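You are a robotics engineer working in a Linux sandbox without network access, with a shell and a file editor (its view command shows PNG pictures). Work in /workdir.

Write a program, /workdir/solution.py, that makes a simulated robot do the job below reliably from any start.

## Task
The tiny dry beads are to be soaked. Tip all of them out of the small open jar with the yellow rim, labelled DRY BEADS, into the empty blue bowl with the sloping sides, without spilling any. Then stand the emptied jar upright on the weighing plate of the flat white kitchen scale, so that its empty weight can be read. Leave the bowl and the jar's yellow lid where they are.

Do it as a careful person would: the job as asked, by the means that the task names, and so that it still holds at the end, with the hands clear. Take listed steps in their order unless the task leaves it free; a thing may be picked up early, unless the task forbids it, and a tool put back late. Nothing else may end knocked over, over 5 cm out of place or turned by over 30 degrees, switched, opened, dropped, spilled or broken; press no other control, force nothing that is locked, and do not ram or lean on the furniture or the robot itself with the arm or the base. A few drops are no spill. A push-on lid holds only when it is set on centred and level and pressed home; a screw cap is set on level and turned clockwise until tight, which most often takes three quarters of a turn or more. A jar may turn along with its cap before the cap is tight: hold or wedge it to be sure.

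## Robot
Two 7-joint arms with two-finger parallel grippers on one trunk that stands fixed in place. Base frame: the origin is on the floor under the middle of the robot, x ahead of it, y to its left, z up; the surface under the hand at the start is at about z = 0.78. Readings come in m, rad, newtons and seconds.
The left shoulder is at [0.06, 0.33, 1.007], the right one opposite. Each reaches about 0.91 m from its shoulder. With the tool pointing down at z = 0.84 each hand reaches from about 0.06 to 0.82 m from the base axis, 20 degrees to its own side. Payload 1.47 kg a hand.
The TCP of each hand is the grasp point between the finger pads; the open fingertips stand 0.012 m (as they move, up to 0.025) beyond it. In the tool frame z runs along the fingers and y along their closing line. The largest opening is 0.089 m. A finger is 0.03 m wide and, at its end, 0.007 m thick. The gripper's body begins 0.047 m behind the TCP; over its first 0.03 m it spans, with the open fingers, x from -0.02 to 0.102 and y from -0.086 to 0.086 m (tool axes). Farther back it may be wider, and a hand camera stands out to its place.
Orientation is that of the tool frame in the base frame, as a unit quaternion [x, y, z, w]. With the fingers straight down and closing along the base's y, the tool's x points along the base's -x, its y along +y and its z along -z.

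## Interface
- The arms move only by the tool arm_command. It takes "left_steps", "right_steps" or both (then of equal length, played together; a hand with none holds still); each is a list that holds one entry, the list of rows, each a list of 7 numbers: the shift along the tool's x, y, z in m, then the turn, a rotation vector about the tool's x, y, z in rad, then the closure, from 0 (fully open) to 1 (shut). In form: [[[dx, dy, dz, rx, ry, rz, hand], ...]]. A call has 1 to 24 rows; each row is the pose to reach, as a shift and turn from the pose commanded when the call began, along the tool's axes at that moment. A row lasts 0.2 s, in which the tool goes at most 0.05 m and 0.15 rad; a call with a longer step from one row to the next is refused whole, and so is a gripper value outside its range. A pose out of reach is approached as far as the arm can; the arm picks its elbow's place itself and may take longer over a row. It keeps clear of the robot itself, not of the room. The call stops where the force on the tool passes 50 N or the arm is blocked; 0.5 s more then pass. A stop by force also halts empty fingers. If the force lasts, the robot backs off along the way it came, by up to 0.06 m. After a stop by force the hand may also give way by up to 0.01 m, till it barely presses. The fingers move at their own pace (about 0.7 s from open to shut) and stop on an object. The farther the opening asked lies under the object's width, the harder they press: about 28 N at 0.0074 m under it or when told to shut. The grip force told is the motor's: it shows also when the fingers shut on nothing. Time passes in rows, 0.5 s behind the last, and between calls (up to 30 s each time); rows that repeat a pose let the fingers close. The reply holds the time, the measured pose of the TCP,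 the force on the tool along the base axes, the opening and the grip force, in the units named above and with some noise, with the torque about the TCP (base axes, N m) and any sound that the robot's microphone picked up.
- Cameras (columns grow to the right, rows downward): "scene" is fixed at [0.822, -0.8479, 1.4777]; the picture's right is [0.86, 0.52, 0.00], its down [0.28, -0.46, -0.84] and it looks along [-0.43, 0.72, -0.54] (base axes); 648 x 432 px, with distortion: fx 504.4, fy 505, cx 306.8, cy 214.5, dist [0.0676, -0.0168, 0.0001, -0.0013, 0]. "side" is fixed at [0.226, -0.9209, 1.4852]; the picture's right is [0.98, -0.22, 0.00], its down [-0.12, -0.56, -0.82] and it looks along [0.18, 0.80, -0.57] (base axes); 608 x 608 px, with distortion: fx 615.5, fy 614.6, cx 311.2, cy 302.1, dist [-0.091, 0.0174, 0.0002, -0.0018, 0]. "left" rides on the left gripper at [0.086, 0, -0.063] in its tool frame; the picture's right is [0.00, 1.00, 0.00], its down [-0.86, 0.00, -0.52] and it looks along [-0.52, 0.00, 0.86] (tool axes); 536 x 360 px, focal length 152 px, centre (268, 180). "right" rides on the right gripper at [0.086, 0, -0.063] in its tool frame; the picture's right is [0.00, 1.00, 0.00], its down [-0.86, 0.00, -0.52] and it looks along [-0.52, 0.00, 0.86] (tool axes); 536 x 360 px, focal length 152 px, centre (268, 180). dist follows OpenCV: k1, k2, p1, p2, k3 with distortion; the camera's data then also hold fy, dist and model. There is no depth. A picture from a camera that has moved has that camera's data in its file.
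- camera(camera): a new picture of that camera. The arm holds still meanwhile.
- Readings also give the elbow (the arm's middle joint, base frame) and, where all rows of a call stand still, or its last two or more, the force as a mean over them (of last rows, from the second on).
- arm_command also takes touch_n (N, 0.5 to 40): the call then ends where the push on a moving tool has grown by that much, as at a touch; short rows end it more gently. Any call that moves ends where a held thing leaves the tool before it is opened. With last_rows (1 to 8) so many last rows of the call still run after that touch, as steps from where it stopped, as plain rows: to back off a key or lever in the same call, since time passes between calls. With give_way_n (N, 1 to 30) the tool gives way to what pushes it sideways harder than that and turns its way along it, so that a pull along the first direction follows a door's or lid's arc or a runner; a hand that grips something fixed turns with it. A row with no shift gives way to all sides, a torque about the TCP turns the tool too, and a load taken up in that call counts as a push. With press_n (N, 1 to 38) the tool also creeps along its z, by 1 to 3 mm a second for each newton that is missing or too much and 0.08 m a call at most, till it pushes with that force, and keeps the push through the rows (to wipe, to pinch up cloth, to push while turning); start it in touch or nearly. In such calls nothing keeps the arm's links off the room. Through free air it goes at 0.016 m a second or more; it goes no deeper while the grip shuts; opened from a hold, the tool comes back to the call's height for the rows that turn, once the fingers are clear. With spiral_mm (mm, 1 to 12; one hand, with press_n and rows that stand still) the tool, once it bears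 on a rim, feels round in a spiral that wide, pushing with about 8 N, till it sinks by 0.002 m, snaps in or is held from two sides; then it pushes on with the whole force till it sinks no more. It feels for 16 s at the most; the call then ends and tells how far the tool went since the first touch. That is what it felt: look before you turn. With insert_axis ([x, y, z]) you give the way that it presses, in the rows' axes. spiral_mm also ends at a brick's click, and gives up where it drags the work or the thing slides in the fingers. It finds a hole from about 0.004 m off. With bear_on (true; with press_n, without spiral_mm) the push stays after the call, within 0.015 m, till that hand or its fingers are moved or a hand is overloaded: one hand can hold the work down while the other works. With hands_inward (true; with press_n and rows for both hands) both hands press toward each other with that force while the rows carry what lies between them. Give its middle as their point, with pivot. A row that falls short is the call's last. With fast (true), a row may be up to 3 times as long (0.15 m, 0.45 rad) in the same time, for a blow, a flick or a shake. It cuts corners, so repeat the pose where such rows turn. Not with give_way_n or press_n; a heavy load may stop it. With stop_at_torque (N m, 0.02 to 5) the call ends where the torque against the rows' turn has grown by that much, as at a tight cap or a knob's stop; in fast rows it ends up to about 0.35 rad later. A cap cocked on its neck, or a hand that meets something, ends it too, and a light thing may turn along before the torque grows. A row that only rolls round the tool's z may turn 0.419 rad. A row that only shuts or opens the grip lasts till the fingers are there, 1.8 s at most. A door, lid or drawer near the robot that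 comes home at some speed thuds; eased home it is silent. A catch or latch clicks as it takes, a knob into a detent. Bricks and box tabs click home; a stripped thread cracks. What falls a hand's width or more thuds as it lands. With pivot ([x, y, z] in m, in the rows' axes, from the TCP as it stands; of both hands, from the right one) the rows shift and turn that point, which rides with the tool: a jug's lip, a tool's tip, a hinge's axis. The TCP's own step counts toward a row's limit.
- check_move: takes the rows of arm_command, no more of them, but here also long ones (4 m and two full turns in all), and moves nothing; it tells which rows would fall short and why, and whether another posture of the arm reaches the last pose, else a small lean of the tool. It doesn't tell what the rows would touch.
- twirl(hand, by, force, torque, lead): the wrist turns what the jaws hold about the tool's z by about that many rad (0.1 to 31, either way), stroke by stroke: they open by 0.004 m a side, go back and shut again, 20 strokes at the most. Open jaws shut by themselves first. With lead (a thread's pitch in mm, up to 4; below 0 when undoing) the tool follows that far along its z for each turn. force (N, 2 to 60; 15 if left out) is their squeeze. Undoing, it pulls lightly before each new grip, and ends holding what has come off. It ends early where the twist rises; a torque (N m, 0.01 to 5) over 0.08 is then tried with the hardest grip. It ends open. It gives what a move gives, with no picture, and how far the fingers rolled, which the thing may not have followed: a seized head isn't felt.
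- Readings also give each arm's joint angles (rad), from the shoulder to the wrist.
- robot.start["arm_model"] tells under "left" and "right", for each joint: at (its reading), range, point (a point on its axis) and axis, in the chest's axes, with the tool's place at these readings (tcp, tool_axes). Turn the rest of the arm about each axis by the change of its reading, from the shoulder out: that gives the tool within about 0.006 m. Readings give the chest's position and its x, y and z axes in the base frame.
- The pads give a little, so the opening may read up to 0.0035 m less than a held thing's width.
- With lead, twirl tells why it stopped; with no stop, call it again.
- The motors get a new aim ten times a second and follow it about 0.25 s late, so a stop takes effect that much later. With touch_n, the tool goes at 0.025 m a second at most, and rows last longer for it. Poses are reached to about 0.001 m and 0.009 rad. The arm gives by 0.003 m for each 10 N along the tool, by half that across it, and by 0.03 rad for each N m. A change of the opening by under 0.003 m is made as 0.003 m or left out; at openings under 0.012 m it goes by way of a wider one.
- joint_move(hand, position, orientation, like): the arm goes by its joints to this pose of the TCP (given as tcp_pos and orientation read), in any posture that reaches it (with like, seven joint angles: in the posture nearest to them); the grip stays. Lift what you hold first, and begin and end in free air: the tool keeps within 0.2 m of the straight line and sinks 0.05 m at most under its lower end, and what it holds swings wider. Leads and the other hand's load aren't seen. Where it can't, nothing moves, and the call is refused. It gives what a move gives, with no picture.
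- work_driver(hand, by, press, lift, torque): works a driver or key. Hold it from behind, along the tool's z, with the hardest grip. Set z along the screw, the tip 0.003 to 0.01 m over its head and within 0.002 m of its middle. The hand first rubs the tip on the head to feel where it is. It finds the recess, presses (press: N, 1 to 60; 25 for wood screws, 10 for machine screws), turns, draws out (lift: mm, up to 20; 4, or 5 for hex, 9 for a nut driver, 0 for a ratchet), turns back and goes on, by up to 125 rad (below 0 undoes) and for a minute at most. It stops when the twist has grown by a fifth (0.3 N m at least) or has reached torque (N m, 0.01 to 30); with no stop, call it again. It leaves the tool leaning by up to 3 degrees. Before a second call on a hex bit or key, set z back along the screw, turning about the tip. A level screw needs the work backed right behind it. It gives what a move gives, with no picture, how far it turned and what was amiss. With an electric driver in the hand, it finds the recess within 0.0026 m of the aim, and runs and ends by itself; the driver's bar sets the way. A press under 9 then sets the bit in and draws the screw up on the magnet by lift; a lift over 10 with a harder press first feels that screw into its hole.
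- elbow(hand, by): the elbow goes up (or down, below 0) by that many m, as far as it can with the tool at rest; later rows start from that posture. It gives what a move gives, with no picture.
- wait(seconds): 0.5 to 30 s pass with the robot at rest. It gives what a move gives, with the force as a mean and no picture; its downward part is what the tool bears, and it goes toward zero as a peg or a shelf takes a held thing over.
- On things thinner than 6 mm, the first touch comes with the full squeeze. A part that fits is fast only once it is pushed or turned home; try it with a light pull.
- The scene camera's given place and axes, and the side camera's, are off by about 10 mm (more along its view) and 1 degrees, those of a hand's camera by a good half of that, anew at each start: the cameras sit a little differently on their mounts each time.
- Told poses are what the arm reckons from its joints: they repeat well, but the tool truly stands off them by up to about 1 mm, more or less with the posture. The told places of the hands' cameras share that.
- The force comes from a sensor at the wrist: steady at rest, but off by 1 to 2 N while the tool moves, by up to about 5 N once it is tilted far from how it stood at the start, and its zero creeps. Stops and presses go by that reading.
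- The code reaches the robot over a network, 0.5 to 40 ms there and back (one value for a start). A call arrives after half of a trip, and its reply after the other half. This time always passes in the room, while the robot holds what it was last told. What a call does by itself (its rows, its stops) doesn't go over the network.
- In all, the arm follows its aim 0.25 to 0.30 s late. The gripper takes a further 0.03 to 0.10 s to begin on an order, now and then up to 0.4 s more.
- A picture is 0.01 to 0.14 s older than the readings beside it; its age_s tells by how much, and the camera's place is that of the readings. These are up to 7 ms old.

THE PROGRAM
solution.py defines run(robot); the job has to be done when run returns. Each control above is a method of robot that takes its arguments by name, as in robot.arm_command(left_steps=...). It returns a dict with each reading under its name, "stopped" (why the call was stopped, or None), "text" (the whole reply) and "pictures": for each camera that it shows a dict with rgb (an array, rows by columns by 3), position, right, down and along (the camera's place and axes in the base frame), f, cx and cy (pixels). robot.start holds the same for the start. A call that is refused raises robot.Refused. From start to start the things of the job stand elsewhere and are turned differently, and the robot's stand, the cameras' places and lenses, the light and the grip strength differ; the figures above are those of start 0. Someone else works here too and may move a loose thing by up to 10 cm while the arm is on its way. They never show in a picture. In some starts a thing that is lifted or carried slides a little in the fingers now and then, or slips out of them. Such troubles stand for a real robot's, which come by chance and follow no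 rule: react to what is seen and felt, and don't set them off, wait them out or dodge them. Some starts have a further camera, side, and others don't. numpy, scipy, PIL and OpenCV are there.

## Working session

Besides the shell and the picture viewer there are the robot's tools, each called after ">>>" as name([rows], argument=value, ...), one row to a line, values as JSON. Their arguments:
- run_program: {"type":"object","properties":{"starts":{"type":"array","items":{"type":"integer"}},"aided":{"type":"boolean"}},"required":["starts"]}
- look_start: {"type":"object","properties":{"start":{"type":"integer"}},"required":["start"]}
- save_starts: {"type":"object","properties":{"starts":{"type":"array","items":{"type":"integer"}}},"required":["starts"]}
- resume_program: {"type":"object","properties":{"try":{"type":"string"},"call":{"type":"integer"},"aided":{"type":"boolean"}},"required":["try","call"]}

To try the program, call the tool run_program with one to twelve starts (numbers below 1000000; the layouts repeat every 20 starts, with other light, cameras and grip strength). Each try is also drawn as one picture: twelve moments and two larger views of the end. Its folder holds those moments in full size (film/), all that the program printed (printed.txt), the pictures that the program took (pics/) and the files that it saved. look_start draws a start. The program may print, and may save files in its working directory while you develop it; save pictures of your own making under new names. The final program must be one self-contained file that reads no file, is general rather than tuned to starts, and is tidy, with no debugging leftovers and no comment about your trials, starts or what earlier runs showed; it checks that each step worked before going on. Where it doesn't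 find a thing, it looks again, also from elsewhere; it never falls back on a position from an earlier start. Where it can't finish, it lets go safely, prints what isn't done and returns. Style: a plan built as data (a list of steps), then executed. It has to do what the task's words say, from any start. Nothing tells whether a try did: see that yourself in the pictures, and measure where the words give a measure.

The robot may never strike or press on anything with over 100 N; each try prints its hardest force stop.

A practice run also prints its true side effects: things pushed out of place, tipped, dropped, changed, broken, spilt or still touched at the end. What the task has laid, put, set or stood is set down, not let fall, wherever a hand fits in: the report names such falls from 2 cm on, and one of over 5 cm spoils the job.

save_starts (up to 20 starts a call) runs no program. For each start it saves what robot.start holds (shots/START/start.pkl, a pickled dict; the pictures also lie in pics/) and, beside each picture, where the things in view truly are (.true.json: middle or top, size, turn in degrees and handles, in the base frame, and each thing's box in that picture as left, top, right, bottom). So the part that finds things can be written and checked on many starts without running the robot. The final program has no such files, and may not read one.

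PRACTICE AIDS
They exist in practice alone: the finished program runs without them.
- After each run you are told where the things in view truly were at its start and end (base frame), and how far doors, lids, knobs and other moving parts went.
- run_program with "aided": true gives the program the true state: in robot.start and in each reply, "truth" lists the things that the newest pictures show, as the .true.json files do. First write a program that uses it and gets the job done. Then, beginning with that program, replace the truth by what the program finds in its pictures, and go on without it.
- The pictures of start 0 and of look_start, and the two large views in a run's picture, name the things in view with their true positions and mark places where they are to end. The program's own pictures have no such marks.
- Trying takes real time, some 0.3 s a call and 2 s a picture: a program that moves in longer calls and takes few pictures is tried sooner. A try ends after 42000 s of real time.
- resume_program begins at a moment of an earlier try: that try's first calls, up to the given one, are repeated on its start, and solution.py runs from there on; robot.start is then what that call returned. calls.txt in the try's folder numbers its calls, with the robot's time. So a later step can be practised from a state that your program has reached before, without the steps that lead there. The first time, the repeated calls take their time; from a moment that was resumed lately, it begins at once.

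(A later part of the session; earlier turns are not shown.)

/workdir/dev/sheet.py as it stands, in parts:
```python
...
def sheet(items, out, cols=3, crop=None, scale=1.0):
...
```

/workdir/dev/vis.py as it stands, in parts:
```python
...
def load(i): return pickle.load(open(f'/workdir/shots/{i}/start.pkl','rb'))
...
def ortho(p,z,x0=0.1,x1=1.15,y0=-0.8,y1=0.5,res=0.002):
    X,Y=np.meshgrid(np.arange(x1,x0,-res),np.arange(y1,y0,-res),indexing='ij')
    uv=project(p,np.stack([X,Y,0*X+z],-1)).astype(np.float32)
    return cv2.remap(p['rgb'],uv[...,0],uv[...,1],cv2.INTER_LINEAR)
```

```bash
cd /workdir && for s in 9 14; do echo == $s; cut -c1-260 runs/006_start$s/trace.txt; tail -12 runs/006_start$s/printed.txt | cut -c1-400; done
```

```text
== 9
   3.0 l survey  jar [0.336, -0.244, 0.806] tilt 0 rel  lean 0 w 0.0887 elbow z 1.3042 q [ 0.56 -0.24 -0.07  1.97 -0.02  1.42 -1.07] model [-0.    1.41 -1.08]
   6.0 r survey  jar [0.336, -0.244, 0.806] tilt 0 rel  lean 0 w 0.0887 elbow z 1.2969 q [ 0.81 -0.38 -0.42  2.06 -0.15  1.44 -1.13] model [-0.    1.42 -1.27]
   9.1 l survey  jar [0.336, -0.244, 0.806] tilt 0 rel  lean 10 w 0.0887 elbow z 1.2212 q [ 0.7  -0.92 -0.49  2.38 -0.44  1.45 -2.78] model [0.02 1.33 3.03]
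  10.8 l park    jar [0.336, -0.244, 0.806] tilt 0 rel  lean 0 w 0.0887 elbow z 1.206 q [ 0.38 -1.   -0.37  2.26 -0.32  1.84 -2.35] model [-0.    1.73 -2.88]
  13.5 r survey  jar [0.336, -0.244, 0.806] tilt 0 rel  lean -0 w 0.0887 elbow z 1.3039 q [ 0.71 -0.09 -0.17  1.91 -0.01  1.33  0.37] model [-0.    1.33  0.36]
   plan right -170.0 1.2
  15.8 r above   jar [0.336, -0.244, 0.806] tilt 0 rel  lean 42 w 0.0887 elbow z 1.2978 q [ 0.56  0.04 -0.31  2.04  0.06  1.78  0.06] model [0.06 1.79 0.07]
  16.9 r hover   jar [0.336, -0.244, 0.806] tilt 0 rel  lean 42 w 0.0887 elbow z 1.288 q [ 0.63  0.17 -0.39  2.15  0.09  1.57  0.01] model [0.05 1.57 0.06]
  20.3 r down    jar [0.336, -0.244, 0.806] tilt 0 rel [0.    0.001 0.008] lean 42 w 0.0887 elbow z 1.2711 q [ 0.61  0.31 -0.36  2.21  0.14  1.39 -0.04] model [0.06 1.38 0.05]
  21.5 r grip    jar [0.336, -0.244, 0.807] tilt 0 rel [-0.     0.     0.007] lean 42 w 0.0555 elbow z 1.2718 q [ 0.61  0.3  -0.36  2.21  0.14  1.39 -0.04] model [0.05 1.38 0.05]
  23.2 r lift    jar [0.336, -0.244, 0.886] tilt 1 rel [0.    0.    0.008] lean 42 w 0.0555 elbow z 1.29 q [ 0.61  0.14 -0.37  2.14  0.09  1.6   0.03] model [0.06 1.59 0.06]
   plan right -225.0 1.17
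  27.1 r carry   jar [0.426, -0.051, 0.889] tilt 46 rel [ 0.001 -0.     0.007] lean -4 w 0.0555 elbow z 1.298 q [ 0.8   0.04 -0.12  2.22 -0.07  0.86  1.28] model [-0.08  0.87  1.29]
  28.7 r carry   jar [0.455, 0.008, 0.891] tilt 60 rel [0.    0.    0.008] lean -18 w 0.0555 elbow z 1.2781 q [ 0.92  0.25 -0.1   1.95 -0.35  0.98  1.8 ] model [-0.37  0.99  1.82]
  30.9 r tip80   jar [0.452, 0.01, 0.887] tilt 80 rel [0.    0.    0.007] lean -38 w 0.0555 elbow z 1.265 q [ 1.15  0.34 -0.19  1.92 -0.67  1.13  2.12] model [-0.73  1.16  2.16]
  32.9 r tip100  jar [0.449, 0.013, 0.895] tilt 100 rel [0.    0.    0.008] lean -58 w 0.0548 elbow z 1.2431 q [ 1.29  0.48 -0.22  1.83 -0.87  1.36  2.3 ] model [-0.95  1.42  2.34]
  35.6 r tip112  jar [0.445, 0.017, 0.897] tilt 112 rel [-0.    -0.001  0.007] lean -70 w 0.0548 elbow z 1.2211 q [ 1.37  0.6  -0.24  1.77 -0.96  1.5   2.38] model [-1.05  1.59  2.42]
  38.0 r tip122  jar [0.442, 0.02, 0.9] tilt 122 rel [0.    0.    0.008] lean -80 w 0.0548 elbow z 1.1961 q [ 1.42  0.71 -0.26  1.7  -1.01  1.62  2.41] model [-1.13  1.73  2.46]
  41.0 r tip135  jar [0.438, 0.024, 0.901] tilt 136 rel [-0.    -0.     0.007] lean -93 w 0.0548 elbow z 1.1608 q [ 1.48  0.86 -0.3   1.64 -1.08  1.76  2.45] model [-1.23  1.9   2.5 ]
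  44.6 r back    jar [0.453, 0.009, 0.89] tilt 60 rel [-0.001  0.     0.008] lean -18 w 0.054 elbow z 1.278 q [ 0.96  0.25 -0.14  1.96 -0.33  0.98  1.8 ] model [-0.37  0.99  1.83]
   plan right -225.0 1.2
  47.4 r carry   jar [0.382, -0.151, 0.883] tilt 0 rel [ 0.005 -0.     0.01 ] lean 42 w 0.0535 elbow z 1.2939 q [ 0.5   0.09 -0.35  2.23  0.61  1.36  0.63] model [0.58 1.35 0.65]
  49.0 r lower   jar [0.382, -0.153, 0.821] tilt 0 rel [0.005 0.    0.009] lean 42 w 0.0535 elbow z 1.2822 q [ 0.49  0.22 -0.33  2.27  0.68  1.25  0.52] model [0.62 1.21 0.56]
  50.6 r touch   jar [0.382, -0.151, 0.807] tilt 0 rel [ 0.005 -0.001  0.01 ] lean 42 w 0.0535 elbow z 1.278 q [ 0.48  0.26 -0.32  2.27  0.7   1.22  0.48] model [0.64 1.18 0.54]
   stopped stopped in row 6 (right hand): the force on the tool changed by as much as was asked; the commanded pose now lies on the row's line, as far along as the tool got
  51.8 r grip    jar [0.382, -0.151, 0.806] tilt 0 rel [ 0.006 -0.001  0.01 ] lean 42 w 0.0887 elbow z 1.278 q [ 0.48  0.26 -0.32  2.27  0.7   1.22  0.48] model [0.64 1.18 0.54]
  53.2 r off     jar [0.382, -0.151, 0.806] tilt 0 rel  lean 42 w 0.0887 elbow z 1.292 q [ 0.48  0.12 -0.33  2.24  0.62  1.35  0.61] model [0.59 1.33 0.63]
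  56.9 r park    jar [0.382, -0.151, 0.806] tilt 0 rel  lean 5 w 0.0887 elbow z 1.2621 q [ 0.74 -0.71 -0.34  2.34 -0.24  1.58 -0.21] model [-0.04  1.54 -0.45]
  60.1 r park    jar [0.382, -0.151, 0.806] tilt 0 rel  lean 0 w 0.0887 elbow z 1.122 q [ 1.13 -1.33 -0.48  2.2  -0.57  2.15 -1.78] model [-0.    1.73 -2.89]
  62.2 l survey  jar [0.382, -0.151, 0.806] tilt 0 rel  lean 0 w 0.0887 elbow z 1.3041 q [ 0.35 -0.24  0.12  1.96  0.03  1.42 -1.11] model [-0.    1.42 -1.08]
   plan left 50.0 1.18
  65.1 l above   jar [0.382, -0.151, 0.806] tilt 0 rel  lean 34 w 0.0887 elbow z 1.212 q [ 0.93  0.64  0.42  1.24 -0.72  1.68 -0.89] model [-0.51  1.58 -0.99]
  66.3 l hover   jar [0.382, -0.151, 0.806] tilt 0 rel  lean 34 w 0.0887 elbow z 1.1968 q [ 0.91  0.71  0.41  1.37 -0.75  1.52 -0.79] model [-0.52  1.41 -0.91]
  69.6 l down    jar [0.382, -0.151, 0.806] tilt 0 rel [-0.001 -0.     0.008] lean 34 w 0.0887 elbow z 1.1751 q [ 0.92  0.8   0.38  1.41 -0.79  1.41 -0.72] model [-0.54  1.3  -0.84]
  70.8 l grip    jar [0.382, -0.151, 0.807] tilt 0 rel [-0.001 -0.     0.007] lean 34 w 0.0548 elbow z 1.1751 q [ 0.92  0.8   0.38  1.41 -0.79  1.41 -0.72] model [-0.54  1.3  -0.84]
  72.5 l lift    jar [0.382, -0.152, 0.887] tilt 0 rel [-0.    -0.     0.007] lean 34 w 0.0548 elbow z 1.2001 q [ 0.92  0.7   0.4   1.35 -0.74  1.54 -0.81] model [-0.52  1.44 -0.92]
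   plan left 45.0 1.2
  76.6 l carry   jar [0.751, 0.024, 0.806] tilt 180 rel  lean 34 w 0.046 elbow z 1.2149 q [ 0.36  0.62  0.22  1.51 -0.85  1.05 -1.36] model [-0.72  0.99 -1.41]
   stopped stopped in row 16 (left hand): the held thing left the tool; the commanded pose is now the measured one
!! LOST
  77.7 l grip    jar [0.751, 0.024, 0.806] tilt 180 rel  lean 34 w 0.0887 elbow z 1.2149 q [ 0.36  0.62  0.23  1.51 -0.85  1.05 -1.36] model [-0.71  0.99 -1.42]
  80.4 l away    jar [0.751, 0.024, 0.806] tilt 180 rel  lean 0 w 0.0887 elbow z 1.304 q [ 0.11 -0.17  0.31  1.97  0.05  1.32 -1.69] model [-0.    1.33 -1.64]
['!! LOST']
== 14
   3.0 l survey  jar [0.312, -0.155, 0.806] tilt 0 rel  lean 0 w 0.0888 elbow z 1.3041 q [ 0.66 -0.24 -0.15  1.97 -0.04  1.42 -1.04] model [-0.    1.42 -1.08]
   6.0 r survey  jar [0.312, -0.155, 0.806] tilt 0 rel  lean -0 w 0.0888 elbow z 1.2999 q [ 0.45 -0.35 -0.13  2.06 -0.04  1.43 -1.23] model [ 0.    1.42 -1.27]
   8.9 l survey  jar [0.312, -0.155, 0.806] tilt 0 rel  lean 10 w 0.0888 elbow z 1.2141 q [ 0.78 -0.95 -0.53  2.37 -0.49  1.48 -2.73] model [0.02 1.32 3.02]
  10.7 l park    jar [0.312, -0.155, 0.806] tilt 0 rel  lean 0 w 0.0888 elbow z 1.2011 q [ 0.45 -1.02 -0.39  2.26 -0.35  1.86 -2.3 ] model [-0.    1.74 -2.88]
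  13.2 r survey  jar [0.312, -0.155, 0.806] tilt 0 rel  lean 0 w 0.0888 elbow z 1.303 q [ 0.39 -0.09  0.14  1.9   0.01  1.33  0.35] model [0.   1.33 0.36]
   plan right -190.0 1.19
  15.6 r above   jar [0.312, -0.155, 0.806] tilt 0 rel  lean 42 w 0.0888 elbow z 1.3011 q [ 0.29 -0.01  0.04  2.12  0.33  1.69  0.42] model [0.33 1.69 0.43]
  16.8 r hover   jar [0.312, -0.155, 0.806] tilt 0 rel  lean 42 w 0.0888 elbow z 1.2922 q [0.3  0.11 0.04 2.22 0.33 1.48 0.37] model [0.34 1.48 0.36]
  20.1 r down    jar [0.312, -0.155, 0.806] tilt 0 rel [-0.     0.     0.007] lean 42 w 0.0888 elbow z 1.278 q [0.3  0.25 0.05 2.27 0.34 1.29 0.32] model [0.35 1.3  0.31]
  21.3 r grip    jar [0.312, -0.155, 0.807] tilt 0 rel [-0.    -0.     0.007] lean 42 w 0.0541 elbow z 1.2779 q [0.3  0.25 0.05 2.27 0.34 1.29 0.32] model [0.35 1.3  0.31]
  23.1 r lift    jar [0.316, -0.155, 0.883] tilt 4 rel [ 0.004 -0.     0.008] lean 42 w 0.0536 elbow z 1.2938 q [0.28 0.09 0.05 2.22 0.34 1.5  0.38] model [0.34 1.51 0.38]
   plan right -195.0 1.2
  27.0 r carry   jar [0.351, 0.153, 0.891] tilt 56 rel [ 0.005 -0.     0.008] lean -18 w 0.0536 elbow z 1.2641 q [ 0.87  0.36  0.32  1.83 -0.51  0.98  1.71] model [-0.39  0.94  1.63]
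  29.0 r tip80   jar [0.348, 0.153, 0.89] tilt 76 rel [0.005 0.    0.007] lean -38 w 0.0536 elbow z 1.2589 q [ 1.06  0.39  0.24  1.86 -0.88  1.09  2.04] model [-0.8   1.03  2.  ]
  31.1 r tip100  jar [0.343, 0.156, 0.898] tilt 96 rel [ 0.005 -0.     0.008] lean -58 w 0.0536 elbow z 1.242 q [ 1.24  0.48  0.19  1.83 -1.15  1.33  2.29] model [-1.09  1.27  2.26]
  33.3 r tip112  jar [0.34, 0.156, 0.899] tilt 101 rel [ 0.005 -0.001  0.008] lean -63 w 0.0536 elbow z 1.236 q [ 1.29  0.52  0.18  1.82 -1.2   1.4   2.34] model [-1.14  1.34  2.31] right hand out of reach, approached as far as the arm can: row 8 (row 8: the a
  34.5 r tip122  jar [0.34, 0.156, 0.899] tilt 101 rel [ 0.005 -0.001  0.008] lean -63 w 0.0536 elbow z 1.236 q [ 1.29  0.52  0.18  1.82 -1.2   1.4   2.34] model [-1.14  1.34  2.31] right hand out of reach, approached as far as the arm can: row 3 (row 3: the a
  35.6 r tip135  jar [0.34, 0.156, 0.899] tilt 101 rel [ 0.005 -0.001  0.008] lean -63 w 0.0536 elbow z 1.236 q [ 1.29  0.52  0.18  1.82 -1.2   1.4   2.34] model [-1.14  1.34  2.31] right hand out of reach, approached as far as the arm can: row 3 (row 3: the a
  File "solution.py", line 125, in job
    b.go(h,[tip(C,a,th)],f'tip{th}',turn=0.05 if th<101 else 0.02); b.pic(h,th)
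    ~~~~^^^^^^^^^^^^^^^^^^^^^^^^^^^^^^^^^^^^^^^^^^^^^^^^^^^^^^^^^^
  File "solution.py", line 54, in go
    s.last=s.r.arm_command(**{h+'_steps':[rows]},**kw); s.pose(h); s.note(h,tag)
           ~~~~~~~~~~~~~~~^^^^^^^^^^^^^^^^^^^^^^^^^^^^
           ~~~~~~~~~~~~^^
Refused: row 1 steps farther than a row can; nothing moved
```

View /workdir/runs/006_start9/film.png

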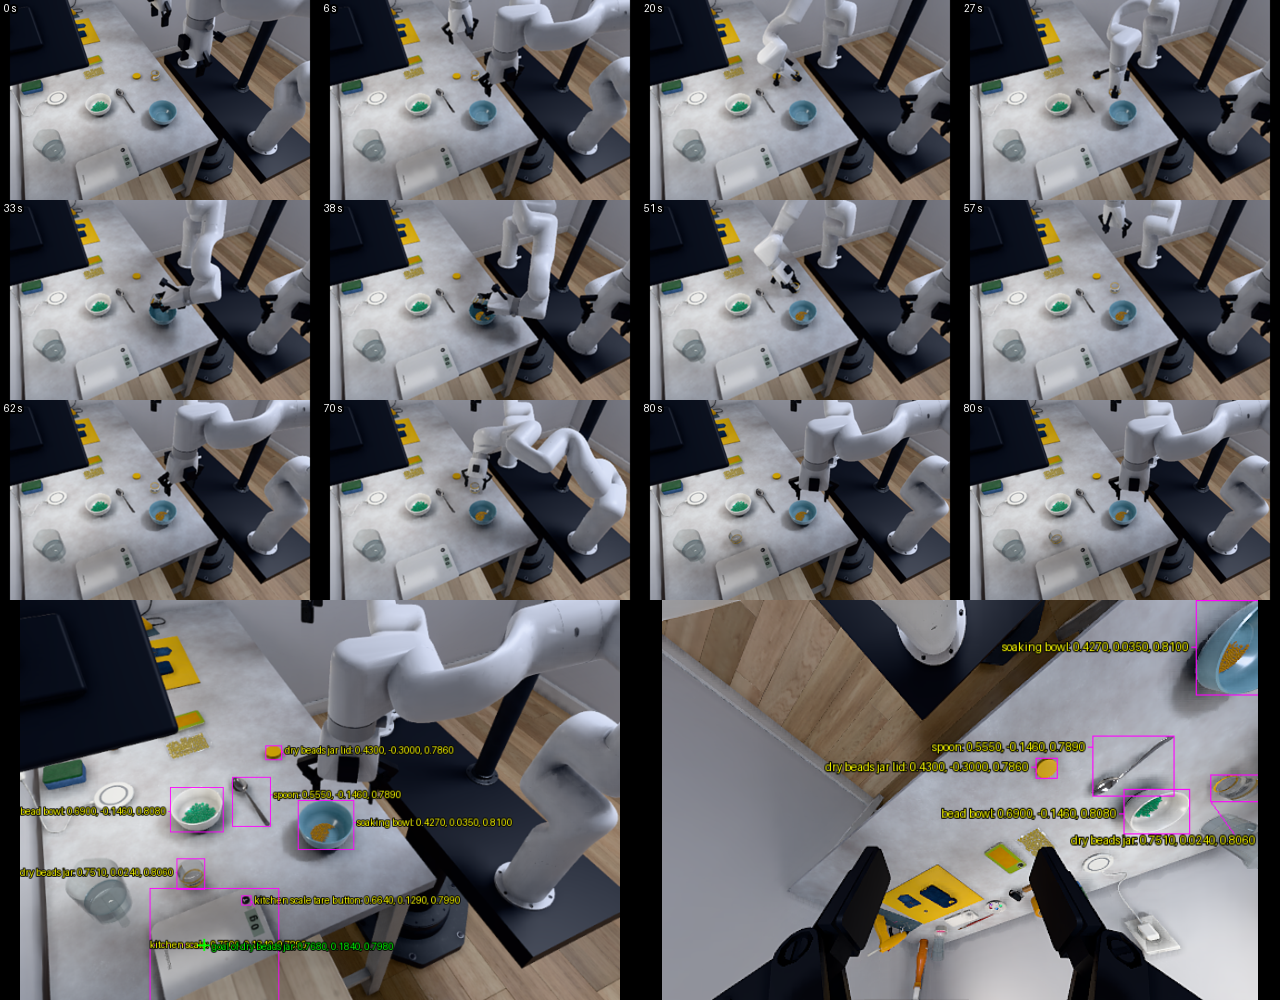

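```bash
cd /workdir && grep -h "out of reach" runs/006_start14/trace.txt | head -1 | cut -c200-900; echo; for s in 7; do echo == $s; cut -c1-150 runs/006_start$s/trace.txt | sed -n 6,60p; done; for s in 8 12 13; do echo == $s; grep -n -B4 -A1 '!!' runs/006_start$s/trace.txt | cut -c1-120; done
```

```text
 reach, approached as far as the arm can: row 8 (row 8: the arm would meet the other arm; short by 0.002 m and 0.07 rad)

== 7
   plan right -170.0 1.2
  15.8 r above   jar [0.386, -0.226, 0.806] tilt 0 rel  lean 42 w 0.0889 elbow z 1.2819 q [ 0.48  0.22 -0.24  1.83  0.09  1.83  0.04] model [0.06 1.83
  17.0 r hover   jar [0.386, -0.226, 0.806] tilt 0 rel  lean 42 w 0.0889 elbow z 1.2689 q [ 0.54  0.32 -0.3   1.93  0.12  1.63  0.  ] model [0.06 1.63
  20.4 r down    jar [0.386, -0.226, 0.806] tilt 0 rel [0.    0.    0.008] lean 42 w 0.0889 elbow z 1.2501 q [ 0.52  0.44 -0.28  1.99  0.15  1.47 -0.0
  21.6 r grip    jar [0.386, -0.226, 0.807] tilt 0 rel [-0.001  0.     0.007] lean 42 w 0.0555 elbow z 1.2501 q [ 0.52  0.44 -0.28  1.99  0.15  1.47 -
  23.4 r lift    jar [0.385, -0.226, 0.887] tilt 0 rel [-0.     0.     0.008] lean 42 w 0.0555 elbow z 1.2721 q [ 0.52  0.3  -0.28  1.93  0.11  1.66  
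   plan right -195.0 1.19
  27.3 r carry   jar [0.552, 0.051, 0.89] tilt 50 rel [-0.     0.     0.007] lean -8 w 0.0555 elbow z 1.236 q [ 0.91  0.52 -0.27  1.59  0.03  0.96  0.
  28.6 r carry   jar [0.581, 0.103, 0.891] tilt 60 rel [-0.001  0.     0.007] lean -18 w 0.0555 elbow z 1.2051 q [ 1.01  0.68 -0.33  1.39 -0.08  0.94 
  30.7 r tip80   jar [0.579, 0.104, 0.885] tilt 80 rel [-0.001 -0.001  0.008] lean -38 w 0.0555 elbow z 1.2109 q [ 1.28  0.66 -0.56  1.62 -0.42  0.68 
  32.9 r tip100  jar [0.574, 0.105, 0.894] tilt 100 rel [-0.    -0.     0.007] lean -58 w 0.0555 elbow z 1.1908 q [ 1.58  0.78 -0.84  1.72 -0.74  0.61
  35.7 r tip112  jar [0.57, 0.107, 0.897] tilt 112 rel [-0.001 -0.     0.008] lean -70 w 0.0551 elbow z 1.1599 q [ 1.73  0.93 -1.    1.74 -0.85  0.61 
  38.1 r tip122  jar [0.566, 0.108, 0.899] tilt 122 rel [-0.001 -0.     0.007] lean -80 w 0.0551 elbow z 1.1271 q [ 1.81  1.06 -1.07  1.74 -0.92  0.66
  41.1 r tip135  jar [0.559, 0.11, 0.901] tilt 135 rel [-0.    -0.     0.007] lean -93 w 0.0551 elbow z 1.0788 q [ 1.87  1.25 -1.12  1.7  -0.96  0.76 
  44.8 r back    jar [0.58, 0.104, 0.89] tilt 60 rel [-0.001 -0.     0.008] lean -18 w 0.0547 elbow z 1.2039 q [ 1.01  0.68 -0.33  1.39 -0.08  0.94  1
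   plan right -195.0 1.2
  47.8 r carry   jar [0.417, -0.069, 0.887] tilt 0 rel [-0.003 -0.     0.009] lean 42 w 0.054 elbow z 1.2452 q [ 0.51  0.47 -0.15  1.7   0.47  1.62  0
  49.2 r lower   jar [0.416, -0.069, 0.826] tilt 0 rel [-0.003 -0.     0.01 ] lean 42 w 0.054 elbow z 1.229 q [ 0.51  0.56 -0.14  1.74  0.48  1.5   0.
  51.1 r touch   jar [0.417, -0.069, 0.807] tilt 0 rel [-0.003  0.     0.009] lean 42 w 0.054 elbow z 1.2191 q [ 0.53  0.6  -0.16  1.73  0.5   1.48  0
   stopped stopped in row 7 (right hand): the force on the tool changed by as much as was asked; the commanded pose now lies on the row's line, as far
  52.3 r grip    jar [0.417, -0.069, 0.806] tilt 0 rel [-0.003  0.     0.01 ] lean 42 w 0.0889 elbow z 1.2191 q [ 0.53  0.6  -0.16  1.73  0.5   1.48  
  53.7 r off     jar [0.417, -0.069, 0.806] tilt 0 rel  lean 42 w 0.0889 elbow z 1.2439 q [ 0.53  0.47 -0.16  1.71  0.47  1.6   0.48] model [0.42 1.57
  57.5 r park    jar [0.417, -0.069, 0.806] tilt 0 rel  lean 4 w 0.0889 elbow z 1.252 q [ 0.75 -0.77 -0.33  2.33 -0.27  1.59 -0.85] model [-0.06  1.54
  59.7 r park    jar [0.417, -0.069, 0.806] tilt 0 rel  lean -0 w 0.0889 elbow z 1.1451 q [ 0.98 -1.24 -0.49  2.21 -0.53  2.07 -1.92] model [ 0.    1.
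  62.6 l survey  jar [0.417, -0.069, 0.806] tilt 0 rel  lean 0 w 0.0889 elbow z 1.304 q [ 0.44 -0.25  0.04  1.98  0.01  1.41 -1.1 ] model [-0.    1.42
   plan left 75.0 1.19
  66.0 l above   jar [0.417, -0.069, 0.806] tilt 0 rel  lean 34 w 0.0889 elbow z 1.218 q [ 0.85  0.61  0.29  1.26 -0.54  1.76 -0.68] model [-0.41  1.7
  68.0 l hover   jar [0.417, -0.069, 0.806] tilt 0 rel  lean 34 w 0.0889 elbow z 1.2061 q [ 0.83  0.66  0.28  1.39 -0.56  1.59 -0.6 ] model [-0.41  1.
  71.5 l down    jar [0.417, -0.069, 0.806] tilt 0 rel [-0.001 -0.     0.007] lean 34 w 0.0889 elbow z 1.1849 q [ 0.83  0.76  0.27  1.45 -0.58  1.46 -
  72.7 l grip    jar [0.416, -0.068, 0.807] tilt 0 rel [-0.002  0.001  0.007] lean 34 w 0.054 elbow z 1.186 q [ 0.83  0.75  0.27  1.46 -0.58  1.46 -0.
  74.2 l lift    jar [0.419, -0.076, 0.806] tilt 0 rel  lean 34 w 0.046 elbow z 1.2081 q [ 0.83  0.66  0.28  1.41 -0.56  1.58 -0.6 ] model [-0.41  1.5
   stopped stopped in row 6 (left hand): the held thing left the tool; the commanded pose is now the measured one
!! LOST
  75.4 l grip    jar [0.419, -0.076, 0.806] tilt 0 rel  lean 34 w 0.0885 elbow z 1.207 q [ 0.83  0.66  0.28  1.41 -0.56  1.58 -0.6 ] model [-0.41  1.5
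  76.6 l         jar [0.419, -0.076, 0.806] tilt 0 rel  lean 34 w 0.0885 elbow z 1.2198 q [ 0.84  0.6   0.29  1.27 -0.54  1.75 -0.68] model [-0.41  1.
   plan left 70.0 1.2
  77.4 l above   jar [0.419, -0.076, 0.806] tilt 0 rel  lean 34 w 0.0885 elbow z 1.2209 q [ 0.86  0.6   0.3   1.29 -0.58  1.73 -0.74] model [-0.45  1.
  78.8 l hover   jar [0.419, -0.076, 0.806] tilt 0 rel  lean 34 w 0.0885 elbow z 1.209 q [ 0.83  0.65  0.3   1.42 -0.59  1.55 -0.65] model [-0.44  1.4
  82.2 l down    jar [0.419, -0.076, 0.806] tilt 0 rel [-0.001  0.001  0.008] lean 34 w 0.0885 elbow z 1.1879 q [ 0.83  0.75  0.28  1.47 -0.62  1.43 -
  83.5 l grip    jar [0.419, -0.076, 0.807] tilt 0 rel [-0.001  0.001  0.007] lean 34 w 0.0551 elbow z 1.1879 q [ 0.83  0.74  0.28  1.47 -0.62  1.43 -
  84.9 l lift    jar [0.416, -0.075, 0.806] tilt 0 rel  lean 34 w 0.046 elbow z 1.2082 q [ 0.83  0.66  0.29  1.44 -0.6   1.53 -0.65] model [-0.44  1.4
   stopped stopped in row 5 (left hand): the held thing left the tool; the commanded pose is now the measured one
!! LOST
  86.3 l grip    jar [0.416, -0.075, 0.806] tilt 0 rel  lean 34 w 0.0889 elbow z 1.2079 q [ 0.83  0.66  0.29  1.44 -0.6   1.53 -0.65] model [-0.45  1.
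  87.5 l         jar [0.416, -0.075, 0.806] tilt 0 rel  lean 34 w 0.0889 elbow z 1.2239 q [ 0.85  0.58  0.3   1.3  -0.57  1.71 -0.74] model [-0.44  1.
   plan left 65.0 1.2
  88.3 l above   jar [0.416, -0.075, 0.806] tilt 0 rel  lean 34 w 0.0889 elbow z 1.232 q [ 0.84  0.55  0.32  1.37 -0.6   1.66 -0.79] model [-0.47  1.6
  89.5 l hover   jar [0.416, -0.075, 0.806] tilt 0 rel  lean 34 w 0.0889 elbow z 1.2179 q [ 0.83  0.61  0.31  1.49 -0.63  1.5  -0.7 ] model [-0.48  1.
  92.9 l down    jar [0.416, -0.075, 0.806] tilt 0 rel [-0.002 -0.     0.007] lean 34 w 0.0889 elbow z 1.1961 q [ 0.83  0.71  0.29  1.54 -0.66  1.38 -
  94.1 l grip    jar [0.415, -0.075, 0.807] tilt 0 rel [-0.002 -0.     0.006] lean 34 w 0.0551 elbow z 1.1961 q [ 0.83  0.71  0.29  1.54 -0.66  1.38 -
  96.0 l lift    jar [0.416, -0.075, 0.883] tilt 1 rel [0.001 0.    0.011] lean 34 w 0.0551 elbow z 1.22 q [ 0.83  0.6   0.31  1.48 -0.62  1.52 -0.72]
   plan left 0.0 0.64
 100.0 l carry   jar [0.795, 0.034, 0.882] tilt 1 rel [ 0.001 -0.001  0.011] lean 34 w 0.0536 elbow z 1.1449 q [ 0.23  0.92  0.35  1.12 -0.83  0.72 -2
 100.7 l carry   jar [0.818, 0.038, 0.882] tilt 1 rel [ 0.001 -0.001  0.01 ] lean 34 w 0.0536 elbow z 1.1229 q [ 0.21  1.    0.39  1.   -0.8   0.73 -2
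 101.9 l lower   jar [0.82, 0.042, 0.841] tilt 1 rel [ 0.    -0.001  0.01 ] lean 34 w 0.0536 elbow z 1.1081 q [ 0.21  1.06  0.36  1.01 -0.83  0.65 -2.
== 8
29-  61.6 l survey  jar [0.42, -0.03, 0.806] tilt 0 rel  lean 0 w 0.0888 elbow z 1.3038 q [ 0.65 -0.25 -0.14  1.97 -0.04
30-   plan left 90.0 1.2
31-  64.7 l above   jar [0.42, -0.03, 0.806] tilt 0 rel  lean 34 w 0.0888 elbow z 1.225 q [ 0.91  0.57  0.07  1.29 -0.36
32-  66.1 l hover   jar [0.367, -0.056, 0.806] tilt 0 rel  lean 34 w 0.0888 elbow z 1.2151 q [ 0.92  0.62  0.04  1.44 -0
33:!! JAR MOVED
34-  67.4 l         jar [0.367, -0.056, 0.806] tilt 0 rel  lean 34 w 0.0888 elbow z 1.2281 q [ 0.93  0.56  0.04  1.31 -0
== 12
30-  62.5 l survey  jar [0.42, -0.069, 0.806] tilt 0 rel  lean -0 w 0.0888 elbow z 1.304 q [ 0.45 -0.25  0.03  1.97  0.0
31-   plan left 75.0 1.19
32-  65.7 l above   jar [0.42, -0.069, 0.806] tilt 0 rel  lean 34 w 0.0888 elbow z 1.217 q [ 0.85  0.61  0.28  1.25 -0.5
33-  66.8 l hover   jar [0.443, -0.064, 0.806] tilt 0 rel  lean 34 w 0.0888 elbow z 1.206 q [ 0.83  0.67  0.28  1.39 -0.
34:!! JAR MOVED
35-  67.9 l         jar [0.51, -0.047, 0.806] tilt 0 rel  lean 34 w 0.0888 elbow z 1.2189 q [ 0.85  0.61  0.28  1.26 -0.
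== 13
30-  62.6 l survey  jar [0.341, -0.07, 0.806] tilt 0 rel  lean -0 w 0.0889 elbow z 1.304 q [ 0.6  -0.24 -0.1   1.96 -0.0
31-   plan left 90.0 1.2
32-  65.0 l above   jar [0.341, -0.07, 0.806] tilt 0 rel  lean 34 w 0.0889 elbow z 1.2289 q [ 0.94  0.55  0.22  1.32 -0.
33-  66.2 l hover   jar [0.409, -0.084, 0.806] tilt 0 rel  lean 34 w 0.0889 elbow z 1.2181 q [ 0.93  0.61  0.22  1.46 -0
34:!! JAR MOVED
35-  67.4 l         jar [0.439, -0.09, 0.806] tilt 0 rel  lean 34 w 0.0889 elbow z 1.232 q [ 0.94  0.54  0.23  1.34 -0.3
```

```bash
cd /workdir && for s in 5 6 8 10 11 12 13 15 17; do echo == $s; grep -h "rel \[" runs/006_start$s/trace.txt | awk '{ $1=$1; print }' | sed -E 's/ jar \[[^]]*\]//; s/ elbow.*//' | grep -E "grip|lift|carry|tip135|back|touch" | tr '\n' ';' | sed -E 's/ +/ /g; s/lean //g; s/tilt //g; s/rel //g'; echo; done; cat runs/006_start9/calls.txt | tail -12
```

```text
== 5
21.8 r grip 0 [-0. 0. 0.007] 42 w 0.0547;23.6 r lift 0 [0.006 0. 0.014] 42 w 0.0547;27.5 r carry 46 [0.008 0. 0.014] -4 w 0.0536;29.1 r carry 60 [ 0.007 -0. 0.014] -18 w 0.0536;41.3 r tip135 131 [ 0.006 -0. 0.014] -93 w 0.0536;45.1 r back 62 [0.002 0.001 0.014] -18 w 0.0536;48.0 r carry 2 [ 0.001 -0. 0.014] 42 w 0.0536;51.1 r touch 2 [ 0.002 -0.001 0.014] 42 w 0.0536;52.4 r grip 0 [0.003 0. 0.015] 42 w 0.0888;72.8 l grip 0 [-0.002 -0. 0.007] 34 w 0.0557;74.6 l lift 0 [-0.001 -0. 0.008] 34 w 0.0557;78.5 l carry 0 [-0.001 0. 0.007] 34 w 0.0557;80.0 l carry 0 [-0.002 -0. 0.007] 34 w 0.0557;83.2 l touch 1 [-0.002 -0. 0.007] 34 w 0.0557;84.4 l grip 0 [-0.001 -0. 0.008] 34 w 0.0883;
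== 6
21.9 r grip 0 [-0.001 0. 0.008] 42 w 0.0557;23.7 r lift 0 [-0.001 0.001 0.008] 42 w 0.0557;27.6 r carry 41 [0. 0. 0.008] 1 w 0.0557;29.6 r carry 59 [0.001 0.001 0.008] -18 w 0.0557;42.3 r tip135 135 [0.001 0.001 0.009] -93 w 0.0557;46.0 r back 59 [0.001 0.001 0.008] -18 w 0.0557;48.8 r carry 0 [-0.001 0.001 0.008] 42 w 0.0557;52.3 r touch 0 [-0.002 0.001 0.008] 42 w 0.0557;53.5 r grip 0 [-0.001 0.001 0.009] 42 w 0.0888;71.6 l grip 0 [-0.001 0. 0.007] 34 w 0.054;73.3 l lift 1 [-0.002 -0. 0.007] 34 w 0.054;77.3 l carry 1 [-0.001 0. 0.007] 34 w 0.054;78.6 l carry 0 [-0.001 0.001 0.007] 34 w 0.054;81.8 l touch 1 [-0.001 -0. 0.007] 34 w 0.054;83.0 l grip 0 [-0. -0.001 0.008] 34 w 0.0888;
== 8
21.9 r grip 0 [-0.001 0. 0.007] 42 w 0.0552;23.8 r lift 0 [-0. -0. 0.007] 42 w 0.0552;27.7 r carry 60 [-0.001 -0. 0.007] -18 w 0.0552;40.4 r tip135 135 [ 0. -0. 0.007] -93 w 0.0552;44.0 r back 60 [-0. 0. 0.007] -18 w 0.0552;47.1 r carry 0 [-0. -0. 0.007] 42 w 0.0552;50.7 r touch 0 [-0. -0. 0.007] 42 w 0.0552;52.0 r grip 0 [ 0. -0. 0.007] 42 w 0.0885;75.2 l grip 0 [-0.002 0.001 0.006] 34 w 0.0552;77.1 l lift 0 [-0.002 0. 0.007] 34 w 0.0552;81.2 l carry 0 [-0.002 0. 0.007] 34 w 0.0552;82.9 l carry 0 [-0.001 -0. 0.007] 34 w 0.0552;86.4 l touch 0 [-0.002 -0. 0.007] 34 w 0.0552;87.7 l grip 0 [-0.002 -0.001 0.007] 34 w 0.0888;
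== 10
21.1 r grip 0 [-0.001 0. 0.008] 42 w 0.0548;22.9 r lift 1 [-0.001 0. 0.007] 42 w 0.0548;26.7 r carry 53 [-0.002 0. 0.009] -11 w 0.0539;27.8 r carry 60 [-0.002 0. 0.009] -18 w 0.0539;39.7 r tip135 135 [-0.002 -0. 0.009] -93 w 0.0539;43.4 r back 60 [-0.002 0.001 0.008] -18 w 0.0539;46.2 r carry 2 [ 0.001 -0. 0.009] 42 w 0.0539;49.3 r touch 4 [0.005 0. 0.008] 42 w 0.0537;50.4 r grip 0 [ 0.005 -0. 0.011] 42 w 0.0889;70.4 l grip 0 [-0.002 -0. 0.007] 34 w 0.0557;72.3 l lift 1 [-0.002 -0.001 0.008] 34 w 0.0557;76.9 l carry 0 [-0.002 0. 0.008] 34 w 0.0557;78.3 l carry 1 [-0.002 0. 0.008] 34 w 0.0557;81.4 l touch 0 [-0.003 0. 0.008] 34 w 0.0557;82.5 l grip 0 [-0.002 0. 0.008] 34 w 0.0884;
== 11
23.8 r grip 0 [-0.001 0. 0.007] 42 w 0.0536;25.5 r lift 0 [-0.001 -0. 0.007] 42 w 0.0536;29.4 r carry 60 [-0.002 0. 0.007] -18 w 0.0536;41.4 r tip135 135 [-0.002 0. 0.007] -93 w 0.0536;44.9 r back 60 [-0.002 0. 0.007] -18 w 0.0536;47.9 r carry 0 [-0. -0. 0.007] 42 w 0.0536;51.1 r touch 0 [-0.001 -0. 0.007] 42 w 0.0536;52.0 r grip 0 [-0.001 -0. 0.008] 42 w 0.0888;72.6 l grip 0 [-0.002 -0. 0.008] 34 w 0.0536;74.3 l lift 0 [-0.001 0.001 0.008] 34 w 0.0536;78.1 l carry 0 [-0.002 -0.001 0.008] 34 w 0.0536;79.6 l carry 0 [-0.002 -0. 0.008] 34 w 0.0536;83.5 l touch 0 [-0.002 0. 0.007] 34 w 0.0536;84.7 l grip 0 [-0.001 0.001 0.008] 34 w 0.0888;
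== 12
21.2 r grip 0 [-0. -0. 0.008] 42 w 0.0556;22.9 r lift 0 [-0. 0. 0.008] 42 w 0.0556;26.8 r carry 40 [ 0. -0. 0.008] 2 w 0.0556;28.9 r carry 60 [ 0. -0. 0.008] -18 w 0.0556;40.9 r tip135 135 [-0.001 0. 0.008] -93 w 0.0556;44.6 r back 60 [ 0. -0. 0.008] -18 w 0.0556;47.4 r carry 0 [-0. -0. 0.008] 42 w 0.0556;50.9 r touch 0 [ 0. -0. 0.008] 42 w 0.0556;52.2 r grip 0 [ 0.001 -0. 0.008] 42 w 0.0888;75.1 l grip 0 [-0.002 -0. 0.006] 34 w 0.054;76.8 l lift 0 [-0.001 -0.001 0.007] 34 w 0.054;80.4 l carry 0 [-0.001 0. 0.007] 34 w 0.054;83.6 l touch 0 [-0.001 0. 0.006] 34 w 0.054;84.8 l grip 0 [-0. 0. 0.006] 34 w 0.0888;
== 13
25.3 r grip 0 [ 0. -0. 0.007] 42 w 0.0554;27.1 r lift 1 [0. 0. 0.008] 42 w 0.0554;31.0 r carry 56 [-0. -0.001 0.008] -14 w 0.0554;31.7 r carry 60 [0. 0. 0.008] -18 w 0.0554;44.0 r tip135 135 [-0.001 0. 0.008] -93 w 0.0554;47.6 r back 60 [0. 0. 0.008] -18 w 0.0554;50.4 r carry 0 [0. 0. 0.008] 42 w 0.0554;53.9 r touch 0 [-0. 0. 0.008] 42 w 0.0554;55.1 r grip 0 [0. 0. 0.008] 42 w 0.0889;76.8 l grip 0 [-0.002 0. 0.007] 34 w 0.055;78.5 l lift 1 [ 0.004 -0.001 0.015] 34 w 0.055;82.0 l carry 1 [ 0.005 -0.001 0.014] 34 w 0.0534;84.6 l touch 1 [ 0.005 -0. 0.014] 34 w 0.0534;85.8 l grip 0 [ 0.006 -0. 0.015] 34 w 0.0889;
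== 15
21.8 r grip 0 [-0. 0. 0.007] 42 w 0.0544;23.6 r lift 0 [ 0. -0.001 0.008] 42 w 0.0541;27.5 r carry 40 [0. 0. 0.008] 2 w 0.0541;29.6 r carry 61 [-0.001 -0. 0.008] -19 w 0.0541;41.8 r tip135 135 [-0.001 0. 0.008] -93 w 0.0541;45.3 r back 60 [-0. -0. 0.008] -18 w 0.0541;48.3 r carry 0 [-0. 0. 0.008] 42 w 0.0541;51.6 r touch 0 [-0.001 -0. 0.007] 42 w 0.0541;52.8 r grip 0 [-0. -0. 0.008] 42 w 0.089;81.5 l grip 0 [-0.002 0. 0.007] 34 w 0.0557;83.3 l lift 0 [-0.002 0.001 0.008] 34 w 0.0557;85.9 l carry 0 [-0.002 0. 0.008] 34 w 0.0557;89.1 l touch 0 [-0.002 0. 0.007] 34 w 0.0557;90.2 l grip 0 [-0.002 0. 0.008] 34 w 0.089;
== 17
25.5 r grip 0 [-0. -0.001 0.007] 42 w 0.0552;27.3 r lift 0 [ 0.003 -0.001 0.011] 42 w 0.0552;31.2 r carry 19 [ 0.002 -0. 0.011] 23 w 0.0552;34.9 r carry 38 [0.003 0. 0.011] 4 w 0.0552;39.2 r carry 57 [0.003 0. 0.011] -15 w 0.054;40.4 r carry 61 [0.004 0. 0.012] -18 w 0.054;52.7 r tip135 136 [0.003 0. 0.011] -93 w 0.054;56.3 r back 64 [ 0.002 -0. 0.012] -18 w 0.0536;59.4 r carry 5 [ 0.005 -0. 0.013] 42 w 0.0536;62.4 r touch 4 [ 0.005 -0. 0.012] 42 w 0.0536;63.6 r grip 0 [ 0.009 -0. 0.012] 42 w 0.0888;89.7 l grip 0 [-0.002 -0. 0.007] 34 w 0.0552;91.5 l lift 1 [-0.002 -0.001 0.008] 34 w 0.0552;95.3 l carry 1 [-0.001 -0. 0.007] 35 w 0.0552;98.8 l touch 0 [-0.004 -0. 0.008] 34 w 0.0544;100.0 l grip 0 [-0.003 0.001 0.009] 34 w 0.0883;
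51 69.6 s arm_command
52 69.6 s camera
53 70.8 s arm_command
54 70.8 s camera
55 72.5 s arm_command
56 72.5 s camera
57 76.6 s arm_command
58 76.6 s camera
59 77.7 s arm_command
60 80.4 s arm_command
61 80.4 s camera
62 80.4 s camera
```

```bash
cd /workdir && cat > dev/logs.py <<'E'
import pickle, glob, numpy as np
def logs():
    out={}
    for f in sorted(glob.glob('/workdir/runs/00[56]_start*/log.pkl')):
        out[int(f.split('start')[1].split('/')[0])]=f
    return dict(sorted(out.items()))
def get(i): return pickle.load(open(logs()[i],'rb'))
E
python -c "
import sys; sys.path.insert(0,'dev')
from logs import *; from vis import *; from sheet import sheet
it=[]
for i in logs():
    L=get(i); e=[x for x in L if x['tag']=='survey'][0]
    it.append((i,ortho(e['pic'],0.78,0.15,1.0,-0.55,0.45,0.003)))
sheet(it,'view/a.png',cols=4)
"
```

```text
(no output)
```

View /workdir/view/a.png

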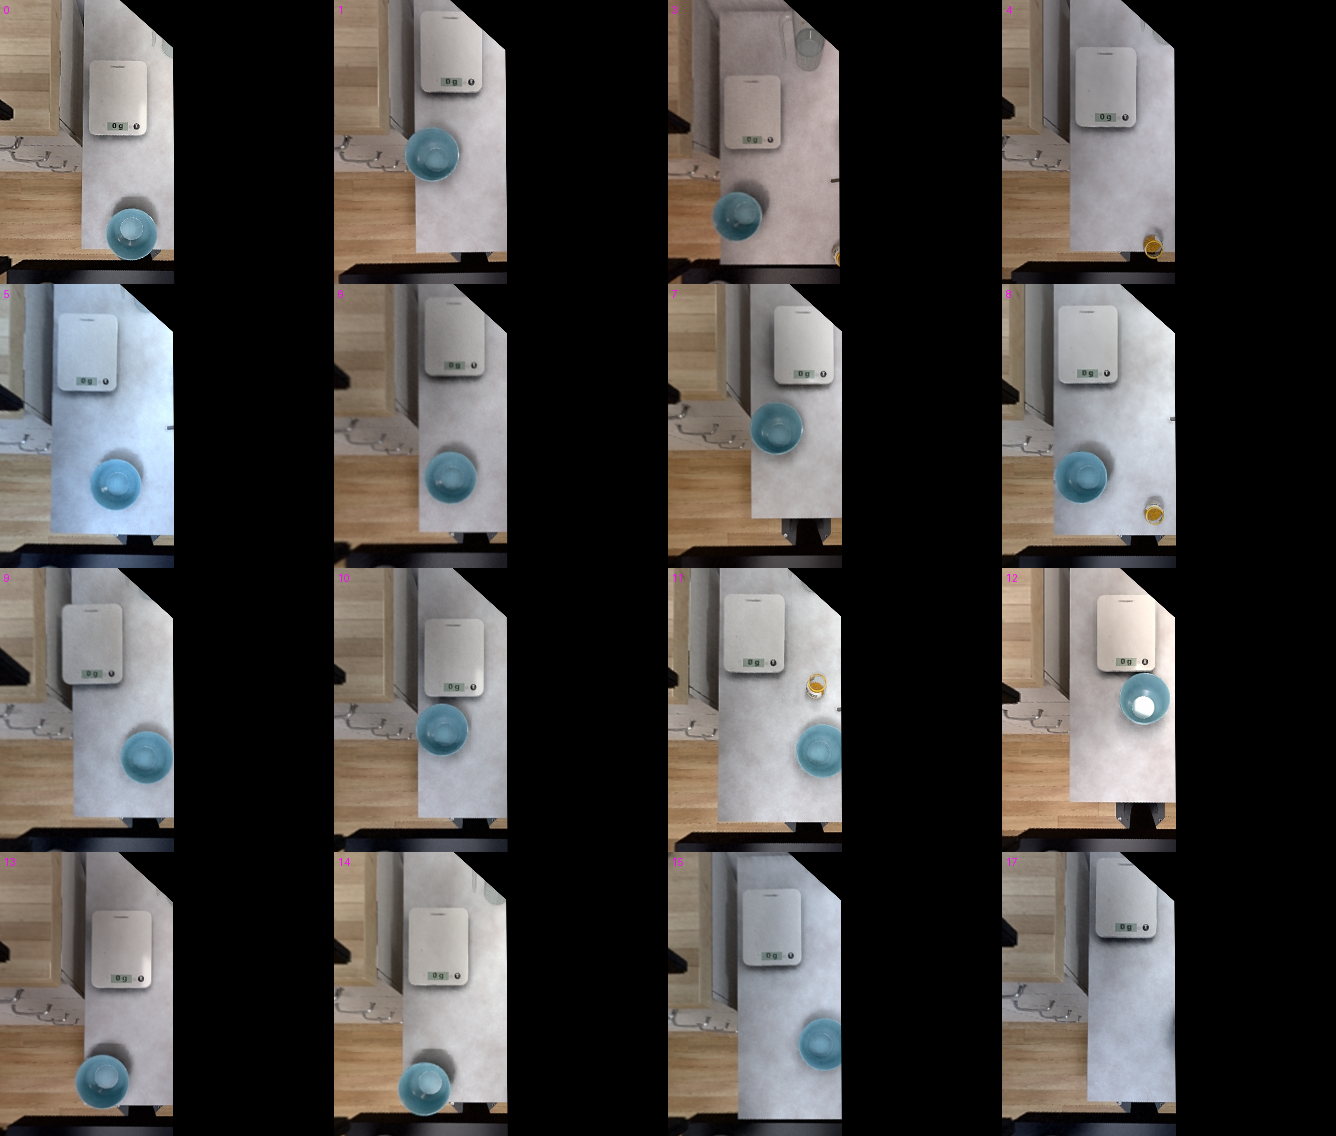

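```bash
cd /workdir && python -c "
import sys; sys.path.insert(0,'dev')
from logs import *; from vis import *; from sheet import sheet
L=get(12)
it=[(str(e['tag'])+e['cam'][0],e['pic']['rgb']) for e in L if e['cam']!='scene']
print([t for t,_ in it])
keep=[2,3,5,6,7,9,11,13,16,17,18,20,21,26,30,31]
sheet([it[k] for k in keep],'view/a.png',cols=4,scale=0.8)
"
```

```text
['startl', 'startr', 'surveyl', 'surveyr', 'surveyl', 'surveyr', 'abover', 'hoverr', 'openr', 'closedr', 'liftedr', '60r', '80r', '100r', '112r', '122r', '135r', 'backr', 'carriedr', 'setr', 'offr', 'survey2l', 'abovel', 'hoverl', 'abovel', 'hoverl', 'openl', 'closedl', 'liftedl', 'carriedl', 'setl', 'offl', 'endl']
```

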